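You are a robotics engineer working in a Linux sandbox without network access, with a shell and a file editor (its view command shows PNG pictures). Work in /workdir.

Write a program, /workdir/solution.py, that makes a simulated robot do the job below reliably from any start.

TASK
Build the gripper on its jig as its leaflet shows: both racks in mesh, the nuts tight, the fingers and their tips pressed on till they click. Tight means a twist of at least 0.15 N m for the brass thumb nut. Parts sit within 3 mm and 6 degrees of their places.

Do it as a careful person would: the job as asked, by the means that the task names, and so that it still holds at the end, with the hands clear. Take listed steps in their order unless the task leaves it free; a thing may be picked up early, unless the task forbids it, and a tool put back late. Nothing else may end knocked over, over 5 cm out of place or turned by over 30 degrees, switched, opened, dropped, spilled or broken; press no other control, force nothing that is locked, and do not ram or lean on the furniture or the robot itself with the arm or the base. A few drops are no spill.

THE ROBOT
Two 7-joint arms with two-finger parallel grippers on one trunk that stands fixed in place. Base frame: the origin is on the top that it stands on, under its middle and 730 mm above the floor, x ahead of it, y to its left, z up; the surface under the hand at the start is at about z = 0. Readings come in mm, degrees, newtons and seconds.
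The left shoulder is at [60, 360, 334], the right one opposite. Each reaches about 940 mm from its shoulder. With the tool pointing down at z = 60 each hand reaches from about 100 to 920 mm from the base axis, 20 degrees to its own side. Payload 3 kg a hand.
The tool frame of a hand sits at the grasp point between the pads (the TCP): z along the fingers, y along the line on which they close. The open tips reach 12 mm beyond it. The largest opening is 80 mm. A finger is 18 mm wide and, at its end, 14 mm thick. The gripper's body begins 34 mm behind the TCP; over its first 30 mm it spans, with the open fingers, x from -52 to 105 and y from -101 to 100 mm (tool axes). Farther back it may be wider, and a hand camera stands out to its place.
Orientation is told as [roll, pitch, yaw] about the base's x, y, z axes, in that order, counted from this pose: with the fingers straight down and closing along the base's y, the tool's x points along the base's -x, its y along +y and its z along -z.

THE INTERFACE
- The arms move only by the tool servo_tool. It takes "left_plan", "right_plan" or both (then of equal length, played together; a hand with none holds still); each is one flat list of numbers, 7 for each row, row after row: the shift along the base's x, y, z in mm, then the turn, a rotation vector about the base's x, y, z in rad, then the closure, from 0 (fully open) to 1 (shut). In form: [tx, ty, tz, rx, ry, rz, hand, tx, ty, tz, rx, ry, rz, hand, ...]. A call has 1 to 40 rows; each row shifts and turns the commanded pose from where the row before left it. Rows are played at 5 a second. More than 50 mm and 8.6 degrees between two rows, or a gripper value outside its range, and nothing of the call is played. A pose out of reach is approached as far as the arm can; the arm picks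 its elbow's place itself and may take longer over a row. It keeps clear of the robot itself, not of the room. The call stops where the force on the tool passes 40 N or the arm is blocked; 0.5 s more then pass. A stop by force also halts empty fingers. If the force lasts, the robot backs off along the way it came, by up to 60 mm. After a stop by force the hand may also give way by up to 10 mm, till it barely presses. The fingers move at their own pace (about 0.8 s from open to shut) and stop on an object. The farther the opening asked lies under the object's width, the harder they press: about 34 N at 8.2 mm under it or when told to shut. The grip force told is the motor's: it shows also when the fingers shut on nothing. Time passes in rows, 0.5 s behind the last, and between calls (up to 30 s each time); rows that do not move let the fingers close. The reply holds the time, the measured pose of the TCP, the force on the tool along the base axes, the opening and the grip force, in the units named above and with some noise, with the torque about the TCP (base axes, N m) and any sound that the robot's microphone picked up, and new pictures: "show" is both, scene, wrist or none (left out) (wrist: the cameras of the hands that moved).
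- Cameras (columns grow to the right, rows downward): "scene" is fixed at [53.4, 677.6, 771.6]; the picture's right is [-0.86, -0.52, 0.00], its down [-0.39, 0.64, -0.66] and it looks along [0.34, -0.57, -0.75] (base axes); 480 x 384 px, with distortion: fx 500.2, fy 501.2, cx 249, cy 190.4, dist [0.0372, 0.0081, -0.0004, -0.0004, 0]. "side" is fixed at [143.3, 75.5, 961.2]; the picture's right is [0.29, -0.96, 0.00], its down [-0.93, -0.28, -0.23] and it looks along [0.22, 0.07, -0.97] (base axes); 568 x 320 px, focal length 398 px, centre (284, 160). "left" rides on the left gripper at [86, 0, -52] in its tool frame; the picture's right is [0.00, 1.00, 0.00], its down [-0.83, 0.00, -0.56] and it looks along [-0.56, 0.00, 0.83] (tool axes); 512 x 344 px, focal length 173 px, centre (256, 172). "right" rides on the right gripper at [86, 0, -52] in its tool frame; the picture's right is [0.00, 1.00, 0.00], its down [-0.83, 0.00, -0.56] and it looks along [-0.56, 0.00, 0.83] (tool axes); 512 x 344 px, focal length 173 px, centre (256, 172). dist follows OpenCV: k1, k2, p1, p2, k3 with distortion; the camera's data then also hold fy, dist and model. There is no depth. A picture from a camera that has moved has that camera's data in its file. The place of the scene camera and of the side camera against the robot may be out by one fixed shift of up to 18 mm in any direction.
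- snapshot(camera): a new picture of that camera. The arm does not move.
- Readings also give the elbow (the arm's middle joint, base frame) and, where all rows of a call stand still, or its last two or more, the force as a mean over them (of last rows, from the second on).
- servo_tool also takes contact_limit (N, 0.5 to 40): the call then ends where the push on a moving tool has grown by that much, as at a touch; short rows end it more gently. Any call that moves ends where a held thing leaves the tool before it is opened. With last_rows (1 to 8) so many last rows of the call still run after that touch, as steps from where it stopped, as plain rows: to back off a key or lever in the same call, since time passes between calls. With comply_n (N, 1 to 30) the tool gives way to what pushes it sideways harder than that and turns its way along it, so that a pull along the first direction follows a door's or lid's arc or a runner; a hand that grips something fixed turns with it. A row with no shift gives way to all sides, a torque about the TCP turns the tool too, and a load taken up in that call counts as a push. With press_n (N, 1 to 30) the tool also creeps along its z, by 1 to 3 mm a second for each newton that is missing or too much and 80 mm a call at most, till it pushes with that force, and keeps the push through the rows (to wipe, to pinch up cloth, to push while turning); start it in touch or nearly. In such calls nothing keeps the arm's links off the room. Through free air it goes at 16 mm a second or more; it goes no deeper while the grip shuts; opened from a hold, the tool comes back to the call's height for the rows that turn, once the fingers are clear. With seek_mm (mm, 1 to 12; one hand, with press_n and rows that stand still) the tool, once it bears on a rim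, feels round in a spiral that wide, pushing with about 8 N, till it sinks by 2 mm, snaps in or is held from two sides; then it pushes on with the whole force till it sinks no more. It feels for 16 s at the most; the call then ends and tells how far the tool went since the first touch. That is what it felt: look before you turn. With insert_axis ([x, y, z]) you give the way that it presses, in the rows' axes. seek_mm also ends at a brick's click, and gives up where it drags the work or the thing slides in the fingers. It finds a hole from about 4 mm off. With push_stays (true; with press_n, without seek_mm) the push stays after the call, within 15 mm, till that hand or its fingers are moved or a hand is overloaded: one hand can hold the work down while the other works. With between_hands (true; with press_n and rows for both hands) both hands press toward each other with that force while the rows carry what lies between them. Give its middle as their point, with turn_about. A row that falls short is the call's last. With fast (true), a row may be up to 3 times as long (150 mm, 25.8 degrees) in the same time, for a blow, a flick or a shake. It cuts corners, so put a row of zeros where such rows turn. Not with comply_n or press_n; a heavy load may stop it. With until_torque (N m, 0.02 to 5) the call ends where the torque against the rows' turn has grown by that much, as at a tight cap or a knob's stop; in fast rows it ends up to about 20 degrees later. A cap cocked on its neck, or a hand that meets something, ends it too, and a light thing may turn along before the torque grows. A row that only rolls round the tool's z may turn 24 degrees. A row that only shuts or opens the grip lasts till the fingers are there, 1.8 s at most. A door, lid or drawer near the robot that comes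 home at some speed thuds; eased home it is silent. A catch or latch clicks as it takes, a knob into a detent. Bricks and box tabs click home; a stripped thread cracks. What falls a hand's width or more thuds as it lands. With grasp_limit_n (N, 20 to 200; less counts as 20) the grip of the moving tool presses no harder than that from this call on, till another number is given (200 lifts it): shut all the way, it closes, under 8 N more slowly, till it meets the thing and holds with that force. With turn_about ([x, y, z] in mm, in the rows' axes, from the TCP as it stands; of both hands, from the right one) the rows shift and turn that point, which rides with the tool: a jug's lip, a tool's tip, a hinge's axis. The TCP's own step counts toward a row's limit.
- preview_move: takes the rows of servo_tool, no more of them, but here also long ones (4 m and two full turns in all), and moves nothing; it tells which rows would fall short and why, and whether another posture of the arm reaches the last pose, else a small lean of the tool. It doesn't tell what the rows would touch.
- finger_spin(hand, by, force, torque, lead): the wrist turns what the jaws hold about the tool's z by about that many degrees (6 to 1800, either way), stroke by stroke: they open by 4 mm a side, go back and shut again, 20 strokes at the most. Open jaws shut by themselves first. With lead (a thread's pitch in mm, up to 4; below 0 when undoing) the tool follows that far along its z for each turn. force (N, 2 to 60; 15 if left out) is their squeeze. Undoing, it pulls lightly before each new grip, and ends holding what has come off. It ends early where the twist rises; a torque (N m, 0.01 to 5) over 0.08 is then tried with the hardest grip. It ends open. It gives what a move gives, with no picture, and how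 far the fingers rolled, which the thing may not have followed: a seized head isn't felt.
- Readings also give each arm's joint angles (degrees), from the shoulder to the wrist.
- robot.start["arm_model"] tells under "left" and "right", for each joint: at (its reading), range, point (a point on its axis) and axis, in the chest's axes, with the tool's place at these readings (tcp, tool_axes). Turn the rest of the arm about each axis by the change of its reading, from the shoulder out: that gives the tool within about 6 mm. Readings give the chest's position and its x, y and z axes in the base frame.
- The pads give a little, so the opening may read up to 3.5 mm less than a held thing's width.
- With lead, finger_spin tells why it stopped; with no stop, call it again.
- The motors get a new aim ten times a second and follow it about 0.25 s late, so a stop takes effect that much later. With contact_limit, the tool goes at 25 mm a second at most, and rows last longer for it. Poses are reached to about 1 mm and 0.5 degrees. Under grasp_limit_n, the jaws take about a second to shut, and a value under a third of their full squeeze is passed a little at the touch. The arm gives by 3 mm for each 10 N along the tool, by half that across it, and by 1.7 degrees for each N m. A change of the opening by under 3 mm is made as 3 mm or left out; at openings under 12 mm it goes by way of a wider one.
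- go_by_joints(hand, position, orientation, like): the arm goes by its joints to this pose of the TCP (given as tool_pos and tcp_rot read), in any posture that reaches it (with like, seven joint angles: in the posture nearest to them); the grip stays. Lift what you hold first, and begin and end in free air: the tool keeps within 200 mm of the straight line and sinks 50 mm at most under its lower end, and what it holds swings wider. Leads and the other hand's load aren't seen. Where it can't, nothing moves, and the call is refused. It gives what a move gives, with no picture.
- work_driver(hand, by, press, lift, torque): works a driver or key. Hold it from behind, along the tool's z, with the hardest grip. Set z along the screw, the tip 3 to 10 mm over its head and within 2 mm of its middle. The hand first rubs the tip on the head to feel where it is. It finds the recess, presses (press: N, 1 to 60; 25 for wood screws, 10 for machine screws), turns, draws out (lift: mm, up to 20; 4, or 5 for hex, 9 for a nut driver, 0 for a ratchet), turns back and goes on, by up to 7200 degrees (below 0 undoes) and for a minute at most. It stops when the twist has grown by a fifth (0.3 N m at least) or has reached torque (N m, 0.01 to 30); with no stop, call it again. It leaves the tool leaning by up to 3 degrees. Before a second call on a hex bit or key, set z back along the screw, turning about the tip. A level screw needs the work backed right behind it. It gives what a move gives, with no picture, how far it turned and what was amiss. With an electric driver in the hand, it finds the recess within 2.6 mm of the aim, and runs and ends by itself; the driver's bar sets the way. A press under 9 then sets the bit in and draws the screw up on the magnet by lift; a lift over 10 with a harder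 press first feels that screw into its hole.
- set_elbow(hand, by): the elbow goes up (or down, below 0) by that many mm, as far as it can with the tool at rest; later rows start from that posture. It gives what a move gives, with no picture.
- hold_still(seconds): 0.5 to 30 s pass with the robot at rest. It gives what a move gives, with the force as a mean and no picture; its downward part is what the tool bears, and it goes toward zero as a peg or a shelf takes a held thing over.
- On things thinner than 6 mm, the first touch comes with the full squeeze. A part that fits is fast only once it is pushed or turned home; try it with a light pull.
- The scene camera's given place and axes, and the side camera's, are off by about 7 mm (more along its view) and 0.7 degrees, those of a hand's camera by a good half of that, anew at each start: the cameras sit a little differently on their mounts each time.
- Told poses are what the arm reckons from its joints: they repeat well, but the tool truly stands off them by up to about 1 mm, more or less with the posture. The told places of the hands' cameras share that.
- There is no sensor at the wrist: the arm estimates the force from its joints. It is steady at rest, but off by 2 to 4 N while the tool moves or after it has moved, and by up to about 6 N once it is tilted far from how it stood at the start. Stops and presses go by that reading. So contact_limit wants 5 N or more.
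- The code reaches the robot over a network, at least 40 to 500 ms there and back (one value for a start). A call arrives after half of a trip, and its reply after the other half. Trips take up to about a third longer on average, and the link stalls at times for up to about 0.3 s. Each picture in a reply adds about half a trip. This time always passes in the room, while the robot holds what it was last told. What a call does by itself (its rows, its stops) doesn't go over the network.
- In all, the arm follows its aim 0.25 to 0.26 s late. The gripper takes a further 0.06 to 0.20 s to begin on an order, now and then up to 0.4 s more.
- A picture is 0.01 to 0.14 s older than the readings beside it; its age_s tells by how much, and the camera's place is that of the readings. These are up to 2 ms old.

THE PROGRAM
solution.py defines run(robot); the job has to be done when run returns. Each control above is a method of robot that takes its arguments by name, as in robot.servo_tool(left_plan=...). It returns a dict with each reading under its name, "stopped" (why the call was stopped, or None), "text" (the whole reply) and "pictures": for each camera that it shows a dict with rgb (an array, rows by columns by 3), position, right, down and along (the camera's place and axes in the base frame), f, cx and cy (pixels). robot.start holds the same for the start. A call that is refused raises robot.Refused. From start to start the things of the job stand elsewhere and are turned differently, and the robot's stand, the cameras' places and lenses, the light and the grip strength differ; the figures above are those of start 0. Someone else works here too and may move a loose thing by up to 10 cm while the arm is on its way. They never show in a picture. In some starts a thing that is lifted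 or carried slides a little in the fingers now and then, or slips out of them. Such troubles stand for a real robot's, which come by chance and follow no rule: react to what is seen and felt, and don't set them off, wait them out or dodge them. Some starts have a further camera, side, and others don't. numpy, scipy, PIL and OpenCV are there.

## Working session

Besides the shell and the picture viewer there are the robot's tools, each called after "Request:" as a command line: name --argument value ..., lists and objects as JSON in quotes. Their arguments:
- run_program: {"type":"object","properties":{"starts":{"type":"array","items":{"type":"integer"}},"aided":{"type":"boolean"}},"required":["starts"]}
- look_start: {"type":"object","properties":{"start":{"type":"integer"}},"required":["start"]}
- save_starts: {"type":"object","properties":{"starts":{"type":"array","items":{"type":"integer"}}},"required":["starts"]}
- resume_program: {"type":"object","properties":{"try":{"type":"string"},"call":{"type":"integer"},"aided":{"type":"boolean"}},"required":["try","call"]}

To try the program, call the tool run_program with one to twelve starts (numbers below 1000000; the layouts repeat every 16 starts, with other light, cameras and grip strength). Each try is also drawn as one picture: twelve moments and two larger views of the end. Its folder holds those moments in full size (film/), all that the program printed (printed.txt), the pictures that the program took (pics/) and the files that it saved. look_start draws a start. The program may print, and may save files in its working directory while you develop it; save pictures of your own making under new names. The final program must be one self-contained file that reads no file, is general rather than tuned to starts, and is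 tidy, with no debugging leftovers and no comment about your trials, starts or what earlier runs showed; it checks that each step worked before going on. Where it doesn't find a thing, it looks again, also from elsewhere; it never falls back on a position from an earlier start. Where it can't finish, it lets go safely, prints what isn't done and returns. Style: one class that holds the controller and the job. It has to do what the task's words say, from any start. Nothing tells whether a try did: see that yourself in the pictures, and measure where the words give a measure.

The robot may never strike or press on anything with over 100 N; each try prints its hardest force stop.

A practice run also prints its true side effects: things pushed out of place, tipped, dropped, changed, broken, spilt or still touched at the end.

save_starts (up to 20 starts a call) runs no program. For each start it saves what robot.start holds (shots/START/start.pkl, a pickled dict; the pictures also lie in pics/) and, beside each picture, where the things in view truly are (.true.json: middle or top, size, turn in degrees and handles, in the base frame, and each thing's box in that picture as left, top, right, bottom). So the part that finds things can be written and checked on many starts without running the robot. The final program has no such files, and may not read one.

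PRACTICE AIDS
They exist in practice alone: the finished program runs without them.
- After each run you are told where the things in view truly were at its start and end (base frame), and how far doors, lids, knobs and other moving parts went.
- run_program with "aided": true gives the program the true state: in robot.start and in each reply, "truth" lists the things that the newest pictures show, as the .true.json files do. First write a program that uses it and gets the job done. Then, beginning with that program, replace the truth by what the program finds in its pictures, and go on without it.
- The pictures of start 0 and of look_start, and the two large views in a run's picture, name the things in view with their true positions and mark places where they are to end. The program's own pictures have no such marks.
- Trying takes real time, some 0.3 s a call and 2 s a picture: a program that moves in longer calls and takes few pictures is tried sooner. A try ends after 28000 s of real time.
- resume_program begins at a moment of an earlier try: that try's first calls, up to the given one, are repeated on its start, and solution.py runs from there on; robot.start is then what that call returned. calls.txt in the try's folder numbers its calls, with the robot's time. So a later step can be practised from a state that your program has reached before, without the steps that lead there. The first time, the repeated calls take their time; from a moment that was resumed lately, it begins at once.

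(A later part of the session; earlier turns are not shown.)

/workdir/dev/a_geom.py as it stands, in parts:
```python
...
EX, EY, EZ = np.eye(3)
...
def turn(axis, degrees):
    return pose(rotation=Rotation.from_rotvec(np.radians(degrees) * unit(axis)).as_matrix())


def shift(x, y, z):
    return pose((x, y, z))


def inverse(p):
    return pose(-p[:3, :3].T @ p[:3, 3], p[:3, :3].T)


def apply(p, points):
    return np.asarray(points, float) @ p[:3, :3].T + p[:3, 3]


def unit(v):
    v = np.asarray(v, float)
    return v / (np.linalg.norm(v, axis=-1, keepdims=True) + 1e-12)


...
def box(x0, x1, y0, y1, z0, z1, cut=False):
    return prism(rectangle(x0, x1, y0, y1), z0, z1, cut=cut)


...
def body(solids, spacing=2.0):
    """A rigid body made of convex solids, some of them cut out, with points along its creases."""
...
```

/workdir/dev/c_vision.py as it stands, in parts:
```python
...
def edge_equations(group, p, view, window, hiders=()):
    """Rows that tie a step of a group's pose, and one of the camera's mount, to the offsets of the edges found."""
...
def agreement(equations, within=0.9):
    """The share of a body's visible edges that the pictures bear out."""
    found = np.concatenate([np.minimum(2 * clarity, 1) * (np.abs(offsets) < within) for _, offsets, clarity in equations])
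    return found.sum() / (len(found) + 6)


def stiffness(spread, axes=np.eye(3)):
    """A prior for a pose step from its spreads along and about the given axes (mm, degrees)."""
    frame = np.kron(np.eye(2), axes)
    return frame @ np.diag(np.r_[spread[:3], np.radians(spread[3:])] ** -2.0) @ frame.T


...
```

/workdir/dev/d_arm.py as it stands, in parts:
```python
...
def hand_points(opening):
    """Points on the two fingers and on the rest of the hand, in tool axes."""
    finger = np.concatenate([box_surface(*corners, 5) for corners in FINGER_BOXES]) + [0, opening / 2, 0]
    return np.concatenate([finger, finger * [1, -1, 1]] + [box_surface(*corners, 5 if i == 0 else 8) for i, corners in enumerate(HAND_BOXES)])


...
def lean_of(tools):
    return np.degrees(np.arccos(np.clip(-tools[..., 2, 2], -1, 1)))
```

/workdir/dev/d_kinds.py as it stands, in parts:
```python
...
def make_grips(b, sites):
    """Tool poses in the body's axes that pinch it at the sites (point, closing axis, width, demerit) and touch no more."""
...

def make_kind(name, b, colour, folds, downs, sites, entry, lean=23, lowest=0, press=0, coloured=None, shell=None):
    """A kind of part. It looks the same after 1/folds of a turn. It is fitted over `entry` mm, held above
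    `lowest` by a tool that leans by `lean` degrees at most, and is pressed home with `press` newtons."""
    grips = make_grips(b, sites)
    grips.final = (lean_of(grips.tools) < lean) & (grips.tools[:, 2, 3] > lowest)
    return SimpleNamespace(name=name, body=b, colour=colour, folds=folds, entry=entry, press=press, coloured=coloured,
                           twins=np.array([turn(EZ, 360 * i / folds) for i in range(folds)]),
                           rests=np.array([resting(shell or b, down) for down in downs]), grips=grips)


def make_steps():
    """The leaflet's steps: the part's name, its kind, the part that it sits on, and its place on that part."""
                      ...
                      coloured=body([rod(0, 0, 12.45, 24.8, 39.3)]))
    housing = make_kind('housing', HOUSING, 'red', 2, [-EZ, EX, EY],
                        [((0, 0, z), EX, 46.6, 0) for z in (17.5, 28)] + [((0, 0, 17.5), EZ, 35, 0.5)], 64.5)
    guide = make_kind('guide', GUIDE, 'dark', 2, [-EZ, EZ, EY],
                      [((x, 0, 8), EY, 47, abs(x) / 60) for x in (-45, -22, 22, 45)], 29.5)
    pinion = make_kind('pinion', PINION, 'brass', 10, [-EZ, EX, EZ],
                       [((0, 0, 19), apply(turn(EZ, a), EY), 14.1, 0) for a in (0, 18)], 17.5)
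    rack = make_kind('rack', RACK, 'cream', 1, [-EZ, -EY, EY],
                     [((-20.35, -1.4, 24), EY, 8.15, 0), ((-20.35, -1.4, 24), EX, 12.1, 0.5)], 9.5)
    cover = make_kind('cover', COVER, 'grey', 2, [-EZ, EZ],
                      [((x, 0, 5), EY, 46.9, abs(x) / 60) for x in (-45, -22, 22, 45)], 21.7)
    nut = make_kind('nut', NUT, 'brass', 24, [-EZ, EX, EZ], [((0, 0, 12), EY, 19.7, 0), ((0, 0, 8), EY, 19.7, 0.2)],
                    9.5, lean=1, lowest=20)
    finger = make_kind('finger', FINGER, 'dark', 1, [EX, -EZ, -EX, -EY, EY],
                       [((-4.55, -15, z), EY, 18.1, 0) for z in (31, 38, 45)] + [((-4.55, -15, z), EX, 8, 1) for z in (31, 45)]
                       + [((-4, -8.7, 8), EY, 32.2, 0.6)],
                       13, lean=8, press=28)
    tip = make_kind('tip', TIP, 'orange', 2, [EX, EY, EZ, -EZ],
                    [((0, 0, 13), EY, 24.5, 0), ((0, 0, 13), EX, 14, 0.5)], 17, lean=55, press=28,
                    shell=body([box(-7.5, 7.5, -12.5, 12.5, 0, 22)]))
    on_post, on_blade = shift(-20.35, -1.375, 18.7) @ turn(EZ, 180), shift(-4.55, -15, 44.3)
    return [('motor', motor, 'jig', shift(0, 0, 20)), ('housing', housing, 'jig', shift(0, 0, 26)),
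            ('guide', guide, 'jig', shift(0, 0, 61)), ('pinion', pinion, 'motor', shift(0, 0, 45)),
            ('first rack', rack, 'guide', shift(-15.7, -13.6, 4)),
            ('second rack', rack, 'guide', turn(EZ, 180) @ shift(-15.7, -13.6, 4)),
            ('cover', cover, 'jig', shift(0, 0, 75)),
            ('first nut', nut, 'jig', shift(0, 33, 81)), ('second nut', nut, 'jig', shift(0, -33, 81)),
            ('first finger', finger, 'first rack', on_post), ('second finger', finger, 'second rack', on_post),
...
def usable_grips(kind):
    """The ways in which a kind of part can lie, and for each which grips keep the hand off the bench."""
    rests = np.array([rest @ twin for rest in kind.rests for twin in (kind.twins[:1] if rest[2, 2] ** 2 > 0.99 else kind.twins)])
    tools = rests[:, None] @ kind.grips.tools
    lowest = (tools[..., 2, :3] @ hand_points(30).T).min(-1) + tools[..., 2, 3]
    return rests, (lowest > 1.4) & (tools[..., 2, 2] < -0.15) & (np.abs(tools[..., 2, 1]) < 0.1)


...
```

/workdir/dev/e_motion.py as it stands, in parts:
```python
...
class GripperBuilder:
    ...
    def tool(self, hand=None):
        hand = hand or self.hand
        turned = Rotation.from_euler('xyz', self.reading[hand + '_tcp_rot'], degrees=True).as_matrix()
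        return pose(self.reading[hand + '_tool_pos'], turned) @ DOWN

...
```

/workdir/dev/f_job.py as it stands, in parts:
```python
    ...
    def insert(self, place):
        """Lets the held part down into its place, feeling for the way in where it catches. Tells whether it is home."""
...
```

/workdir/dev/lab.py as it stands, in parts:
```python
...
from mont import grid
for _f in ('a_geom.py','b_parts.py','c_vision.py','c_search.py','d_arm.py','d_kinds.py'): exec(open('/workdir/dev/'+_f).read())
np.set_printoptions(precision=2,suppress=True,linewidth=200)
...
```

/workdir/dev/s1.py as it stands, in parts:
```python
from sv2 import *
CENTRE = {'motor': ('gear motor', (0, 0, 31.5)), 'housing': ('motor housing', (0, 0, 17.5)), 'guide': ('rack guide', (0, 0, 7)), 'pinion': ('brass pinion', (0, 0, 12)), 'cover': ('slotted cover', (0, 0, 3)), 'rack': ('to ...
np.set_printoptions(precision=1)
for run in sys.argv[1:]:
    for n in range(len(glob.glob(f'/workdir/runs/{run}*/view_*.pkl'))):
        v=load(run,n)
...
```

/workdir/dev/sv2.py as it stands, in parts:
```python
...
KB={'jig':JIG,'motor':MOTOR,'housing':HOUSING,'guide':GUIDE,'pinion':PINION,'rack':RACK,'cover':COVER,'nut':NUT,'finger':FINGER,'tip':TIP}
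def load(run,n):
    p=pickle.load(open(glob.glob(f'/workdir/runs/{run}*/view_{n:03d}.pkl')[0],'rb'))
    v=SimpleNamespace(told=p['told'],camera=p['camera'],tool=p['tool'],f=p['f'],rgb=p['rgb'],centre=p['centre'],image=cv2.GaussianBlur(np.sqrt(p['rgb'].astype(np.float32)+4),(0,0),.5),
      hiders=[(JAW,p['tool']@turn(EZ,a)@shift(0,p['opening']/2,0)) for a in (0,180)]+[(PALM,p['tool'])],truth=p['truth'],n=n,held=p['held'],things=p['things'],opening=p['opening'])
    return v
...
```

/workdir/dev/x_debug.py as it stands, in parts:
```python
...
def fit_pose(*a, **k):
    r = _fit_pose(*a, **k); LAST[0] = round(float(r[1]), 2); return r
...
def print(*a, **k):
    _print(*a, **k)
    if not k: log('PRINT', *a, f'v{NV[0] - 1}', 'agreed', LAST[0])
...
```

View /workdir/v/a.png

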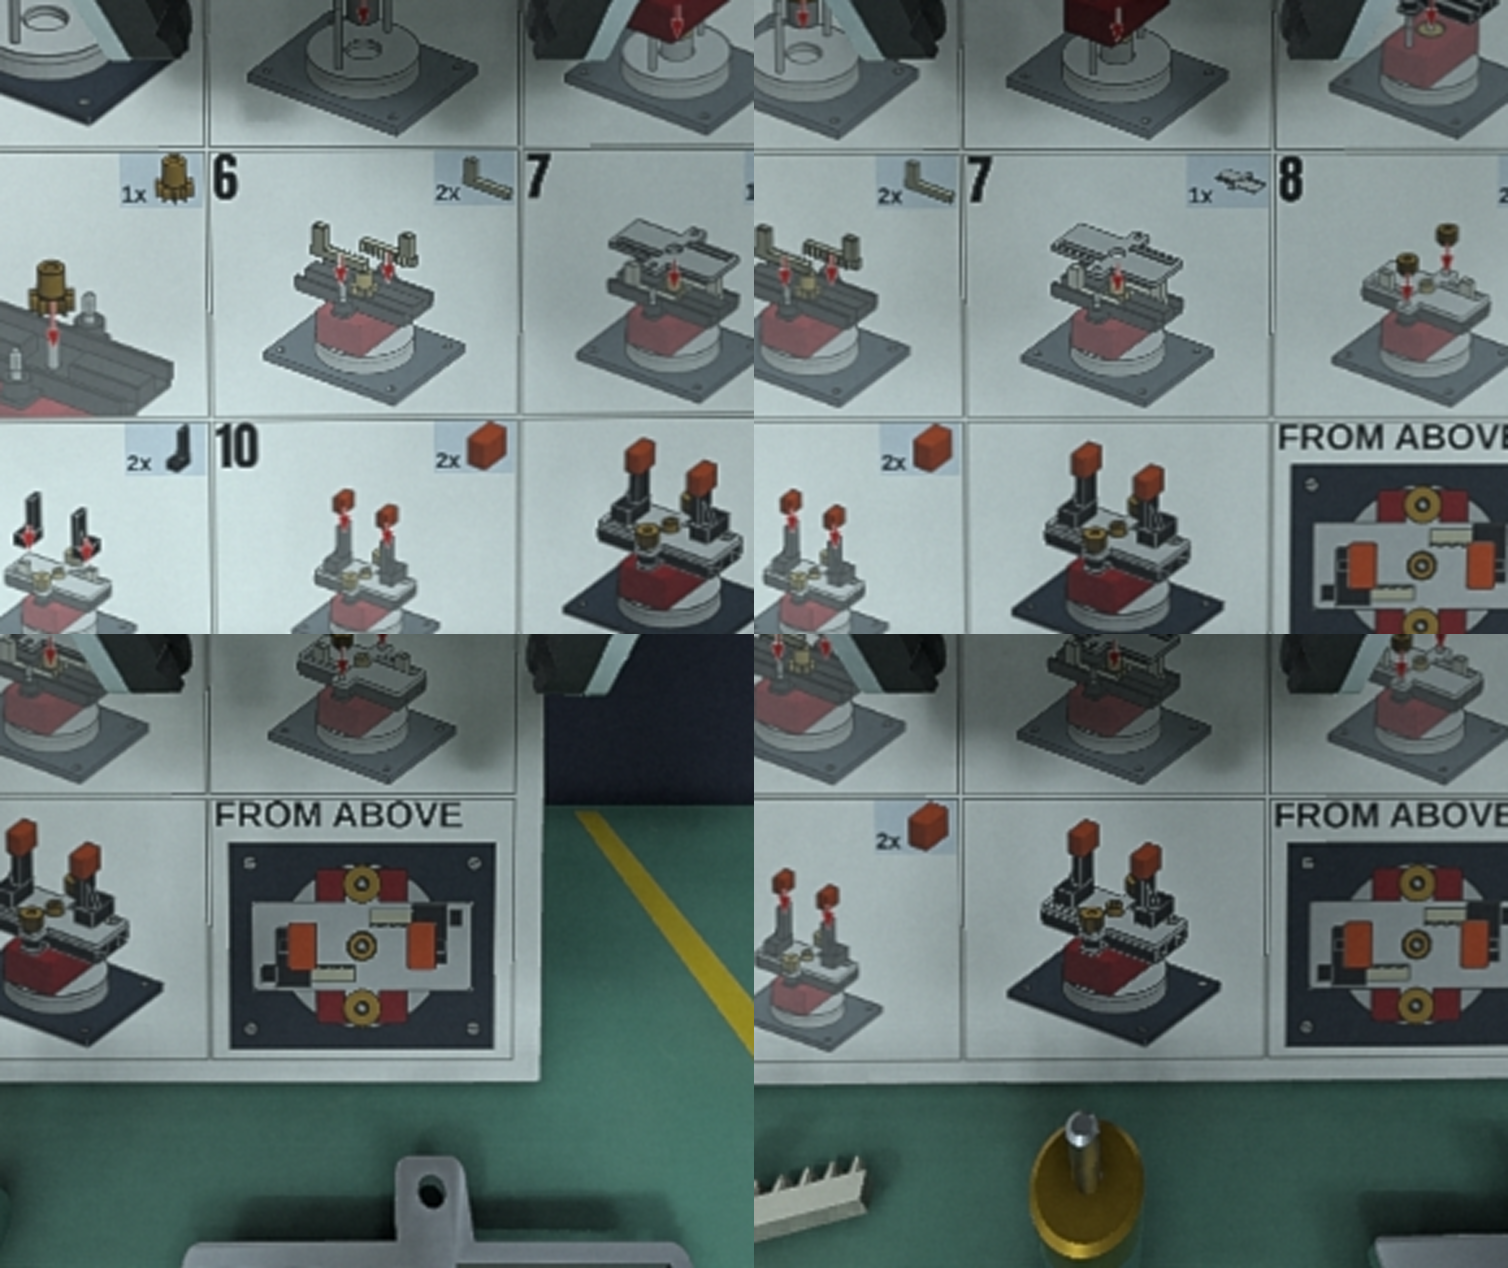

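```bash
cd /workdir; grep -h -o "heard[^|]*" runs/01[45]*/log.txt | sort | uniq -c; grep -A14 "DONE second nut" runs/015_start32/log.txt | cut -c1-190 | tail -3;  grep -B9 "DONE first finger" runs/015_start32/log.txt | cut -c1-220; grep -B12 "DONE second finger" runs/015_start32/log.txt | cut -c1-220; grep -h "stroke" runs/019*/log.txt | cut -c1-200; grep -m1 -A22 "clock" runs/019*/log.txt | cut -c1-200
```

```text
      2 heard: snap
      1 heard: snap stops so far: 1, the hardest at 40 N
      2 heard: thud
    sink (10, 1.2) False at [-0.1  0.2 10.3  0.2 -0.3  0. ]
    sink (3, 2.5) True at [ 0.3  0.  10.3  0.2 -0.3  0. ]
   #459 10 3 z 130.3 F [-1.5, -0.1, 1.7] w 18.0 | the right tool went since the first touch: [0.1, 1.8, -10.8] stopped in row 10: it sank and bears again, or is held from two sides
  held v85 [-2.  -0.7  0.2  0.  -2.1  0.1] 0.73 est-true [ 0.6  1.3 -1.5] yaw 88.8/-91.0 tilt 1.7/0
  assembly [-0.1 -0.5  1.2 -0.1 -0.4  0.2] seat [-0.1  0.3  0.  -0.   0.  -0. ] 0.63
    sink (10, 1.2) False at [-0.1  0.2 10.3  0.2 -0.3  0. ]
    sink (3, 2.5) True at [ 0.3  0.  10.3  0.2 -0.3  0. ]
   #459 10 3 z 130.3 F [-1.5, -0.1, 1.7] w 18.0 | the right tool went since the first touch: [0.1, 1.8, -10.8] stopped in row 10: it sank and bears again, or is held from two sides
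    push (10,) at [ 2.8 -0.1 -0.6  0.6 -0.7  0.2]
   #460 28 z 128.5 F [-1.8, -6.4, 27.5] w 18.0 | heard: snap
    push (28,) at [ 4.5 -2.1 -2.4  0.7 -1.   0.3]
  confirm v86 [-0.2  2.3 -0.6 -1.2  0.1  1.1] 0.87 est-true [ 0.7  1.7 -1.2] yaw 90.3/-90.0 tilt 1.9/0
DONE first finger #463 t=1485.9 cpu=59
  set_down [267.   1.  73.] #494
  refit finger v92 [ 0.8 -0.1 -0.7  0.  -0.  -0.4] 0.71 est-true [ 1.1 -0.4 -0.7] yaw -60.4/120.0 tilt 0.0/0
  take True 1 lean 7.0 w 18.0 spot [] #509
  assembly [-0.1 -0.7  0.6 -0.1 -0.4  0.2] seat [-0.1  0.1  0.   0.   0.   0. ] 0.47
  held v95 [-0.7 -0.5 -0.5  0.1 -0.   0.1] 0.68 est-true [ 0.4  0.  -0.2] yaw -90.2/90.0 tilt 0.7/1
  assembly [-0.1 -0.4  0.5 -0.  -0.2  0.2] seat [-0.2 -0.5  0.   0.   0.   0.3] 0.44
    sink (10, 1.2) False at [-0.1  0.3 10.2 -0.  -0.1 -0.3]
    sink (3, 2.5) False at [-0.3  0.   2.8 -0.  -0.  -0.2]
    sink (-3, 1.2) True at [-0.8  0.7  0.8 -0.  -0.  -0.2]
   #525 28 z 128.3 F [-6.0, -8.5, 28.5] w 18.0 | heard: snap
    push (28,) at [-1.9  0.8 -1.   0.5  0.2 -0.5]
  confirm v96 [-0.1  0.4  0.4  0.9 -2.8 -0. ] 0.69 est-true [1.3 0.1 0.8] yaw -89.8/90.0 tilt 2.9/4
DONE second finger #528 t=1585.0 cpu=68
stroke 6 {} None [150.0, 150.0, 149.0, 149.0] [-2.7, 2.5, -1.5]
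stroke 6 {} None [149.0, 38.0, 43.0, 46.0] [-5.4, 3.9, 2.0]
stroke 23.9 {} None [46.0, 28.0, 29.0, 34.0] [-3.5, 2.8, -0.5]
stroke 23.9 {} None [37.0, 21.0, 22.0, 24.0] [-2.0, -1.5, -1.0]
stroke 12 {} None [24.0, 15.0, 17.0, 23.0] [-2.7, 1.4, -0.4]
stroke 12 {} None [23.0, 16.0, 16.0, 18.0] [-3.7, 3.6, 2.7]
stroke 3 {} None [19.0, 14.0, 15.0, 17.0] [-2.4, -0.9, -5.8]
stroke 3 {} None [18.0, 13.0, 13.0, 14.0] [-1.4, -1.7, -4.1]
clock: 609.2
left_tool_pos: [364.2, 124.7, 115.4]
left_tcp_rot: [0.5, 0.3, -30.1]
left_ft_force: [1.1, 0.7, -2.0]
left_mean force: [1.06, 0.72, -1.97]
left_moment: [-0.12, 0.06, 0.07]
left_gripper_width: 19.1
left_gripper_force: 28.3
left_joint angles: [36.3, -0.3, 1.4, 158.8, -1.1, 21.8, 8.6]
left_elbow: [123.8, 310.2, 650.2]
right_tool_pos: [349.6, -520.1, 378.6]
right_tcp_rot: [0.1, -0.2, -30.2]
right_ft_force: [0.7, -0.9, -1.2]
right_mean force: [0.64, -1.0, -0.93]
right_moment: [0.07, 0.01, 0.07]
right_gripper_width: 15.1
right_gripper_force: 0.1
right_joint angles: [-2.2, -45.2, -22.0, 149.0, -16.0, 74.4, 16.5]
right_elbow: [-111.0, -384.1, 611.0]
chest position: [0.2, -0.1, 333.9]
chest axes: [[1.0, 0.0, 0.0], [0.0, 1.0, 0.0], [0.0, 0.0, 1.0]]
    sink (3, 1.2) True at [ 0.8 -0.5  6.7 -0.5 -0.4 59.7]
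   #62 z 104.1 F [-0.6, 1.4, -1.7] w 29.6 | left hand out of reach, approached as far as the arm can: row 17 (row 17: joint 7 at its end (1 is at the shoulder); short by 0.0 mm and 3.0 degrees)
```

```bash
cd /workdir/dev; cat > s2.py <<'EOF'
from sv2 import *
CENTRE = {'motor': ('gear motor', (0, 0, 31.5)), 'housing': ('motor housing', (0, 0, 17.5)), 'guide': ('rack guide', (0, 0, 7)), 'pinion': ('brass pinion', (0, 0, 12)), 'cover': ('slotted cover', (0, 0, 3)), 'rack': ('toothed rack', (0, 0, 16)), 'nut': ('brass thumb nut', (0, 0, 8)), 'finger': ('gripper finger', (0, -8.8, 31)), 'tip': ('rubber fingertip', (0, 0, 11))}
np.set_printoptions(precision=1)
rng=np.random.default_rng(0)
for run in sys.argv[1:]:
    for n in range(len(glob.glob(f'/workdir/runs/{run}*/view_*.pkl'))):
        v=load(run,n)
        if not v.held: continue
        k,h=v.held; T=[t for t in v.truth if t['name']==CENTRE[k][0]]
        if not T: continue
        p=v.tool@h; c=apply(p,CENTRE[k][1]); t=min(T,key=lambda t:np.linalg.norm(c-t['centre'])); e=(t['centre']-c)@v.tool[:3,:3]
        tt=inverse(v.tool); r=SimpleNamespace(**{**vars(v),'camera':tt@v.camera,'hiders':[(b,tt@q) for b,q in v.hiders]})
        down=unit(-v.tool[2,:3]*[1,0,1]); out=[]
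        for fake in (0,5,11):
            hh=shift(*-fake*down)@h
            g=[(KB[k],hh)]; ray=unit((apply(hh,KB[k].middle)-r.camera[:3,3])*[1,0,1])
            pull=stiffness([.5,.3,.1,.15,.15,.4],np.array([np.cross(EY,ray),EY,ray]).T)
            S=[shift(*s*down) for s in range(3,21)]
            best=max(S,key=lambda q:agreement([edge_equations(g,q,r,1.5)]))
            (c0,a0),(c1,a1)=(fit_pose(g,q,[r],pull,(2,1.5,1.5),sway=.02) for q in (np.eye(4),best))
            out.append(f'{a0:.2f}/{a1:.2f}@{c1[:3,3]@down:4.1f}')
        print(run[-2:],n,k[:4],e,*out)
EOF
time python3 s2.py 015_start32 015_start36 015_start37 | awk 'NR%3==0 || /rack|pini/' | head -70
```

```text
32 18 moto [ 0.8  0.6 -0.8] 0.58/0.36@10.0 0.35/0.58@ 5.3 0.26/0.57@11.3
32 26 hous [-0.9 -1.  -0.2] 0.71/0.21@ 3.9 0.32/0.51@ 3.2 0.18/0.48@ 9.2
32 38 guid [ 0.1 -0.1 -0.2] 0.77/0.39@ 8.9 0.28/0.77@ 4.3 0.36/0.77@10.3
32 43 pini [-0.5  0.2  0.8] 0.78/0.31@ 2.8 0.13/0.78@ 4.9 0.00/0.78@10.9
32 44 pini [-0.8  0.1  0.9] 0.73/0.31@14.1 0.19/0.75@ 4.8 0.17/0.76@10.8
32 45 pini [-1.6  0.5  0.6] 0.81/0.23@13.7 0.12/0.78@ 4.0 0.16/0.78@10.0
32 49 rack [ 0.6 -0.2  1. ] 0.53/0.30@ 5.9 0.26/0.54@ 5.0 0.30/0.53@11.0
32 50 rack [ 0.6 -0.1  0.4] 0.74/0.35@ 5.9 0.30/0.74@ 4.8 0.42/0.74@10.8
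32 51 rack [ 0.6 -0.2  0.6] 0.67/0.35@ 6.0 0.26/0.67@ 5.2 0.21/0.67@11.2
32 55 rack [-0.5 -0.3  1. ] 0.73/0.29@ 9.0 0.14/0.74@ 5.2 0.08/0.74@11.2
32 56 rack [-1.  -0.1  0.2] 0.76/0.33@ 9.0 0.31/0.77@ 4.9 0.29/0.77@10.9
32 57 rack [-1.1 -0.1  0.1] 0.69/0.45@10.1 0.20/0.68@ 5.9 0.15/0.68@11.9
32 63 cove [-0.7  0.6  0.4] 0.77/0.29@ 5.8 0.24/0.77@ 4.9 0.12/0.77@10.9
32 69 nut [0.6 0.1 0.3] 0.69/0.28@12.1 0.15/0.67@ 4.3 0.17/0.67@10.3
32 75 nut [ 0.6  0.1 -0.9] 0.65/0.19@12.0 0.16/0.56@ 4.2 0.10/0.55@10.2
32 85 fing [ 0.4 -0.2 -1.3] 0.75/0.36@14.7 0.33/0.71@ 3.7 0.15/0.72@ 9.7
32 95 fing [-0.6 -0.  -0.8] 0.65/0.40@ 3.1 0.35/0.70@ 4.0 0.23/0.70@10.0
32 105 tip [-1.6  0.1  0.3] 0.22/0.19@13.7 0.06/0.22@ 4.9 0.27/0.22@10.9
32 120 tip [-1.6  0.  -0. ] 0.77/0.21@15.8 0.12/0.77@ 4.7 0.13/0.77@10.7
32 144 tip [-1.4  0.4  0.2] 0.59/0.54@20.3 0.11/0.62@ 3.6 0.09/0.62@ 9.6
36 18 moto [-0.7  0.3 -1.6] 0.54/0.39@15.0 0.41/0.56@ 4.2 0.38/0.56@10.2
36 36 hous [ 0.3  0.5 -0.4] 0.85/0.38@ 2.0 0.18/0.76@ 4.4 0.23/0.79@10.4
36 47 guid [ 0.5  0.  -1.2] 0.75/0.35@ 8.0 0.31/0.73@ 4.3 0.26/0.73@10.3
36 52 pini [ 0.5 -0.4 -0.1] 0.72/0.26@ 3.0 0.14/0.74@ 5.7 0.07/0.74@11.7
36 53 pini [ 1.1  0.1 -0.7] 0.82/0.23@ 2.9 0.19/0.82@ 5.2 0.14/0.82@11.2
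36 54 pini [ 0.7  0.1 -0.1] 0.76/0.26@ 2.9 0.16/0.76@ 5.2 0.06/0.78@11.2
36 58 rack [-1.5 -0.4  0.3] 0.63/0.51@ 5.7 0.55/0.50@10.7 0.34/0.51@16.7
36 59 rack [-1.5 -0.2  0.8] 0.66/0.51@ 5.9 0.59/0.50@10.9 0.38/0.49@16.9
36 60 rack [-1.6 -0.7  0.8] 0.71/0.43@ 5.2 0.61/0.71@ 4.0 0.46/0.71@10.0
36 64 rack [ 3.4 -0.4 15.9] 0.20/0.48@18.8 0.10/0.48@19.6 0.12/0.24@ 9.9
36 65 rack [0.2 0.7 9.1] 0.21/0.46@11.0 0.18/0.42@16.0 0.10/0.46@18.3
36 66 rack [-0.3  0.4  4.6] 0.19/0.42@19.9 0.31/0.39@12.9 0.17/0.39@18.9
36 67 rack [ 2.4 -0.1  9.6] 0.27/0.33@12.3 0.10/0.33@17.3 0.18/0.28@17.0
36 68 rack [2.1 0.2 7. ] 0.21/0.50@10.1 0.09/0.50@15.1 0.10/0.35@18.1
36 69 rack [0.9 0.4 0.9] 0.33/0.32@13.1 0.30/0.32@18.1 0.21/0.34@18.3
36 78 rack [ 0.7 -0.   0. ] 0.70/0.28@ 3.9 0.16/0.71@ 5.2 0.11/0.70@11.2
36 79 rack [0.4 0.1 0.7] 0.69/0.30@ 3.8 0.27/0.69@ 5.1 0.20/0.71@11.1
36 80 rack [-0.3  0.4  0. ] 0.71/0.26@14.0 0.25/0.71@ 4.9 0.15/0.71@10.9
36 86 cove [0.1 0.2 0.3] 0.83/0.25@ 6.2 0.24/0.86@ 5.7 0.11/0.86@11.7
36 92 nut [-0.9  0.3 -0.5] 0.70/0.34@11.1 0.17/0.70@ 4.9 0.28/0.70@10.9
36 135 nut [ 0.8  0.2 -1.6] 0.84/0.35@12.7 0.06/0.84@ 5.3 0.29/0.84@11.3
37 24 moto [-0.7  0.4  1. ] 0.60/0.32@ 6.9 0.46/0.63@ 4.2 0.37/0.62@10.2
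37 30 hous [-0.6  0.5  1.2] 0.91/0.48@ 2.2 0.20/0.90@ 5.0 0.16/0.91@11.0
37 36 guid [ 0.2 -1.3  0.9] 0.77/0.39@ 8.3 0.35/0.77@ 4.8 0.42/0.77@10.8
37 41 pini [3.3 0.4 4.3] 0.38/0.76@ 3.1 0.70/0.76@ 8.1 0.58/0.76@14.1
37 42 pini [3.7 0.7 3.3] 0.62/0.82@ 3.0 0.44/0.82@ 8.0 0.42/0.82@14.0
37 43 pini [3.1 0.3 3.8] 0.47/0.74@ 3.1 0.34/0.74@ 8.1 0.49/0.74@14.1
37 44 pini [1.5 0.2 2.4] 0.39/0.32@ 2.9 0.06/0.68@ 6.3 0.69/0.68@12.3
37 45 pini [ 0.8 -0.   3. ] 0.33/0.35@ 2.8 0.06/0.65@ 6.1 0.00/0.65@12.1
37 46 pini [ 1.4 -0.8  2.5] 0.25/0.43@17.0 0.00/0.50@ 7.0 0.09/0.50@13.0
37 47 pini [1.2 0.  2.1] 0.41/0.43@16.8 0.74/0.74@ 6.0 0.62/0.74@12.0
37 48 pini [1.7 0.2 2.2] 0.41/0.49@19.0 0.48/0.74@ 5.9 0.52/0.74@11.9
37 49 pini [1.5 0.6 2.1] 0.71/0.45@19.0 0.59/0.71@ 5.5 0.60/0.71@ 2.9
37 53 rack [ 0.2 -0.9  0.9] 0.82/0.54@ 3.0 0.54/0.82@ 5.1 0.31/0.82@11.1
37 54 rack [-0.4 -1.   0.9] 0.85/0.55@ 3.0 0.51/0.84@ 4.9 0.32/0.85@10.9
37 55 rack [-0.4 -1.   1.6] 0.80/0.53@ 3.0 0.53/0.80@ 5.0 0.36/0.81@11.0
37 59 rack [0.2 0.  1.1] 0.54/0.26@ 9.9 0.18/0.55@ 4.9 0.31/0.55@10.9
37 60 rack [ 1.  -0.3  0.8] 0.62/0.33@ 3.0 0.30/0.62@ 4.8 0.35/0.62@10.8
37 61 rack [0.7 0.2 1.2] 0.69/0.31@11.7 0.32/0.70@ 4.8 0.23/0.67@10.8
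37 67 cove [-0.1  0.2  1.9] 0.80/0.37@ 2.9 0.30/0.84@ 5.7 0.13/0.84@11.7
37 73 nut [ 0.4 -0.2 -0.3] 0.67/0.27@ 9.9 0.25/0.65@ 4.8 0.19/0.65@10.7
37 79 nut [ 0.1  0.4 -0.2] 0.82/0.28@10.9 0.13/0.81@ 3.8 0.07/0.80@ 9.8
real	0m12.392s
user	0m12.040s
sys	0m0.391s
```

```bash
cd /workdir/dev; mkdir -p old1; cp [a-f]_*.py x_debug.py old1/; python3 - <<'EOF'
import re
def sub(f, a, b, n=1):
    s = open(f).read()
    assert s.count(a) >= 1, (f, a)
    open(f, 'w').write(s.replace(a, b) if n == 0 else s.replace(a, b, n))

# kinds
sub('d_kinds.py', '''def make_kind(name, b, colour, folds, downs, sites, entry, lean=23, lowest=0, press=0, coloured=None, shell=None):
    """A kind of part. It looks the same after 1/folds of a turn. It is fitted over `entry` mm, held above
    `lowest` by a tool that leans by `lean` degrees at most, and is pressed home with `press` newtons."""
    grips = make_grips(b, sites)
    grips.final = (lean_of(grips.tools) < lean) & (grips.tools[:, 2, 3] > lowest)
    return SimpleNamespace(name=name, body=b, colour=colour, folds=folds, entry=entry, press=press, coloured=coloured,
''', '''def make_kind(name, b, colour, folds, downs, sites, entry, play=(0.5, 0.5, 0.1, 0.1, 0.1, 0.5), lean=23, press=0,
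              coloured=None, shell=None):
    """A kind of part. It looks the same after 1/folds of a turn. It is fitted over `entry` mm by a tool that leans
    by `lean` degrees at most, is pressed home with `press` newtons, and then has that play (mm, degrees)."""
    grips = make_grips(b, sites)
    grips.final = lean_of(grips.tools) < lean
    return SimpleNamespace(name=name, body=b, colour=colour, folds=folds, entry=entry, press=press, coloured=coloured,
                           play=np.r_[play[:5], play[5] if folds <= 2 else 0.01],
''')
sub('d_kinds.py', "[((-20.35, -1.4, 24), EY, 8.15, 0), ((-20.35, -1.4, 24), EX, 12.1, 0.5)], 9.5)",
    "[((-20.35, -1.4, 24), EX, 12.1, 0), ((-20.35, -1.4, 24), EY, 8.15, 1)], 23.6, (2, 0.3, 0.1, 1, 0.1, 0.2))")
sub('d_kinds.py', "9.5, lean=1, lowest=20)", "9.5, lean=1)")
sub('d_kinds.py', "13, lean=8, press=28)", "13, (2, 0.7, 0.2, 2, 0.7, 0.7), lean=8, press=28)")
sub('d_kinds.py', "17, lean=55, press=28,\n                    shell=body([box(-7.5, 7.5, -12.5, 12.5, 0, 22)]))",
    "17, (2, 1.5, 0.3, 2, 0.7, 0.7), lean=8, press=28,\n                    shell=body([box(-7.5, 7.5, -12.5, 12.5, 0, 22)]))\n"
    "    tip.grips.final |= (lean_of(tip.grips.tools) < 61) & (tip.grips.tools[:, 2, 0] > 0) & (tip.grips.widths > 20)")
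EOF
python3 - <<'EOF'
import sys; sys.path.insert(0,'/workdir/dev')
from lab import *
S={s[1].name:s[1] for s in make_steps()}
k=S['tip']; rests,holds=usable_grips(k)
g=k.grips
for i in np.flatnonzero(g.final&holds[0]): print('tip',lean_of(g.tools[i]).round(),g.tools[i][:3,3],g.widths[i],g.costs[i].round(2),(apply(rests[0]@g.tools[i],hand_points(33))[:,2].min()).round(1))
k=S['nut']; rests,holds=usable_grips(k); g=k.grips
for i in np.flatnonzero(g.final&holds[0]): print('nut',lean_of(g.tools[i]).round(),g.tools[i][:3,3],g.widths[i],g.costs[i].round(2))
EOF
```

```text
tip 60.0 [-10.54  -0.    12.74] 24.5 0.67 3.2
nut 0.0 [ 0.   0.  16.5] 19.7 0.15
nut 0.0 [ 0.   0.  16.5] 19.7 0.15
nut 0.0 [ 0.  0. 21.] 19.7 0.3
nut 0.0 [ 0.  0. 21.] 19.7 0.3
nut 0.0 [ 5.5  0.  21. ] 19.7 0.67
nut 0.0 [-5.5 -0.  21. ] 19.7 0.67
nut 0.0 [-5.5  0.  21. ] 19.7 0.67
nut 0.0 [ 5.5  0.  21. ] 19.7 0.67
nut 0.0 [ 0.  0. 17.] 19.7 0.5
nut 0.0 [ 0.  0. 17.] 19.7 0.5
nut 0.0 [ 5.5  0.  17. ] 19.7 0.87
nut 0.0 [-5.5 -0.  17. ] 19.7 0.87
nut 0.0 [-5.5  0.  17. ] 19.7 0.87
nut 0.0 [ 5.5  0.  17. ] 19.7 0.87
```

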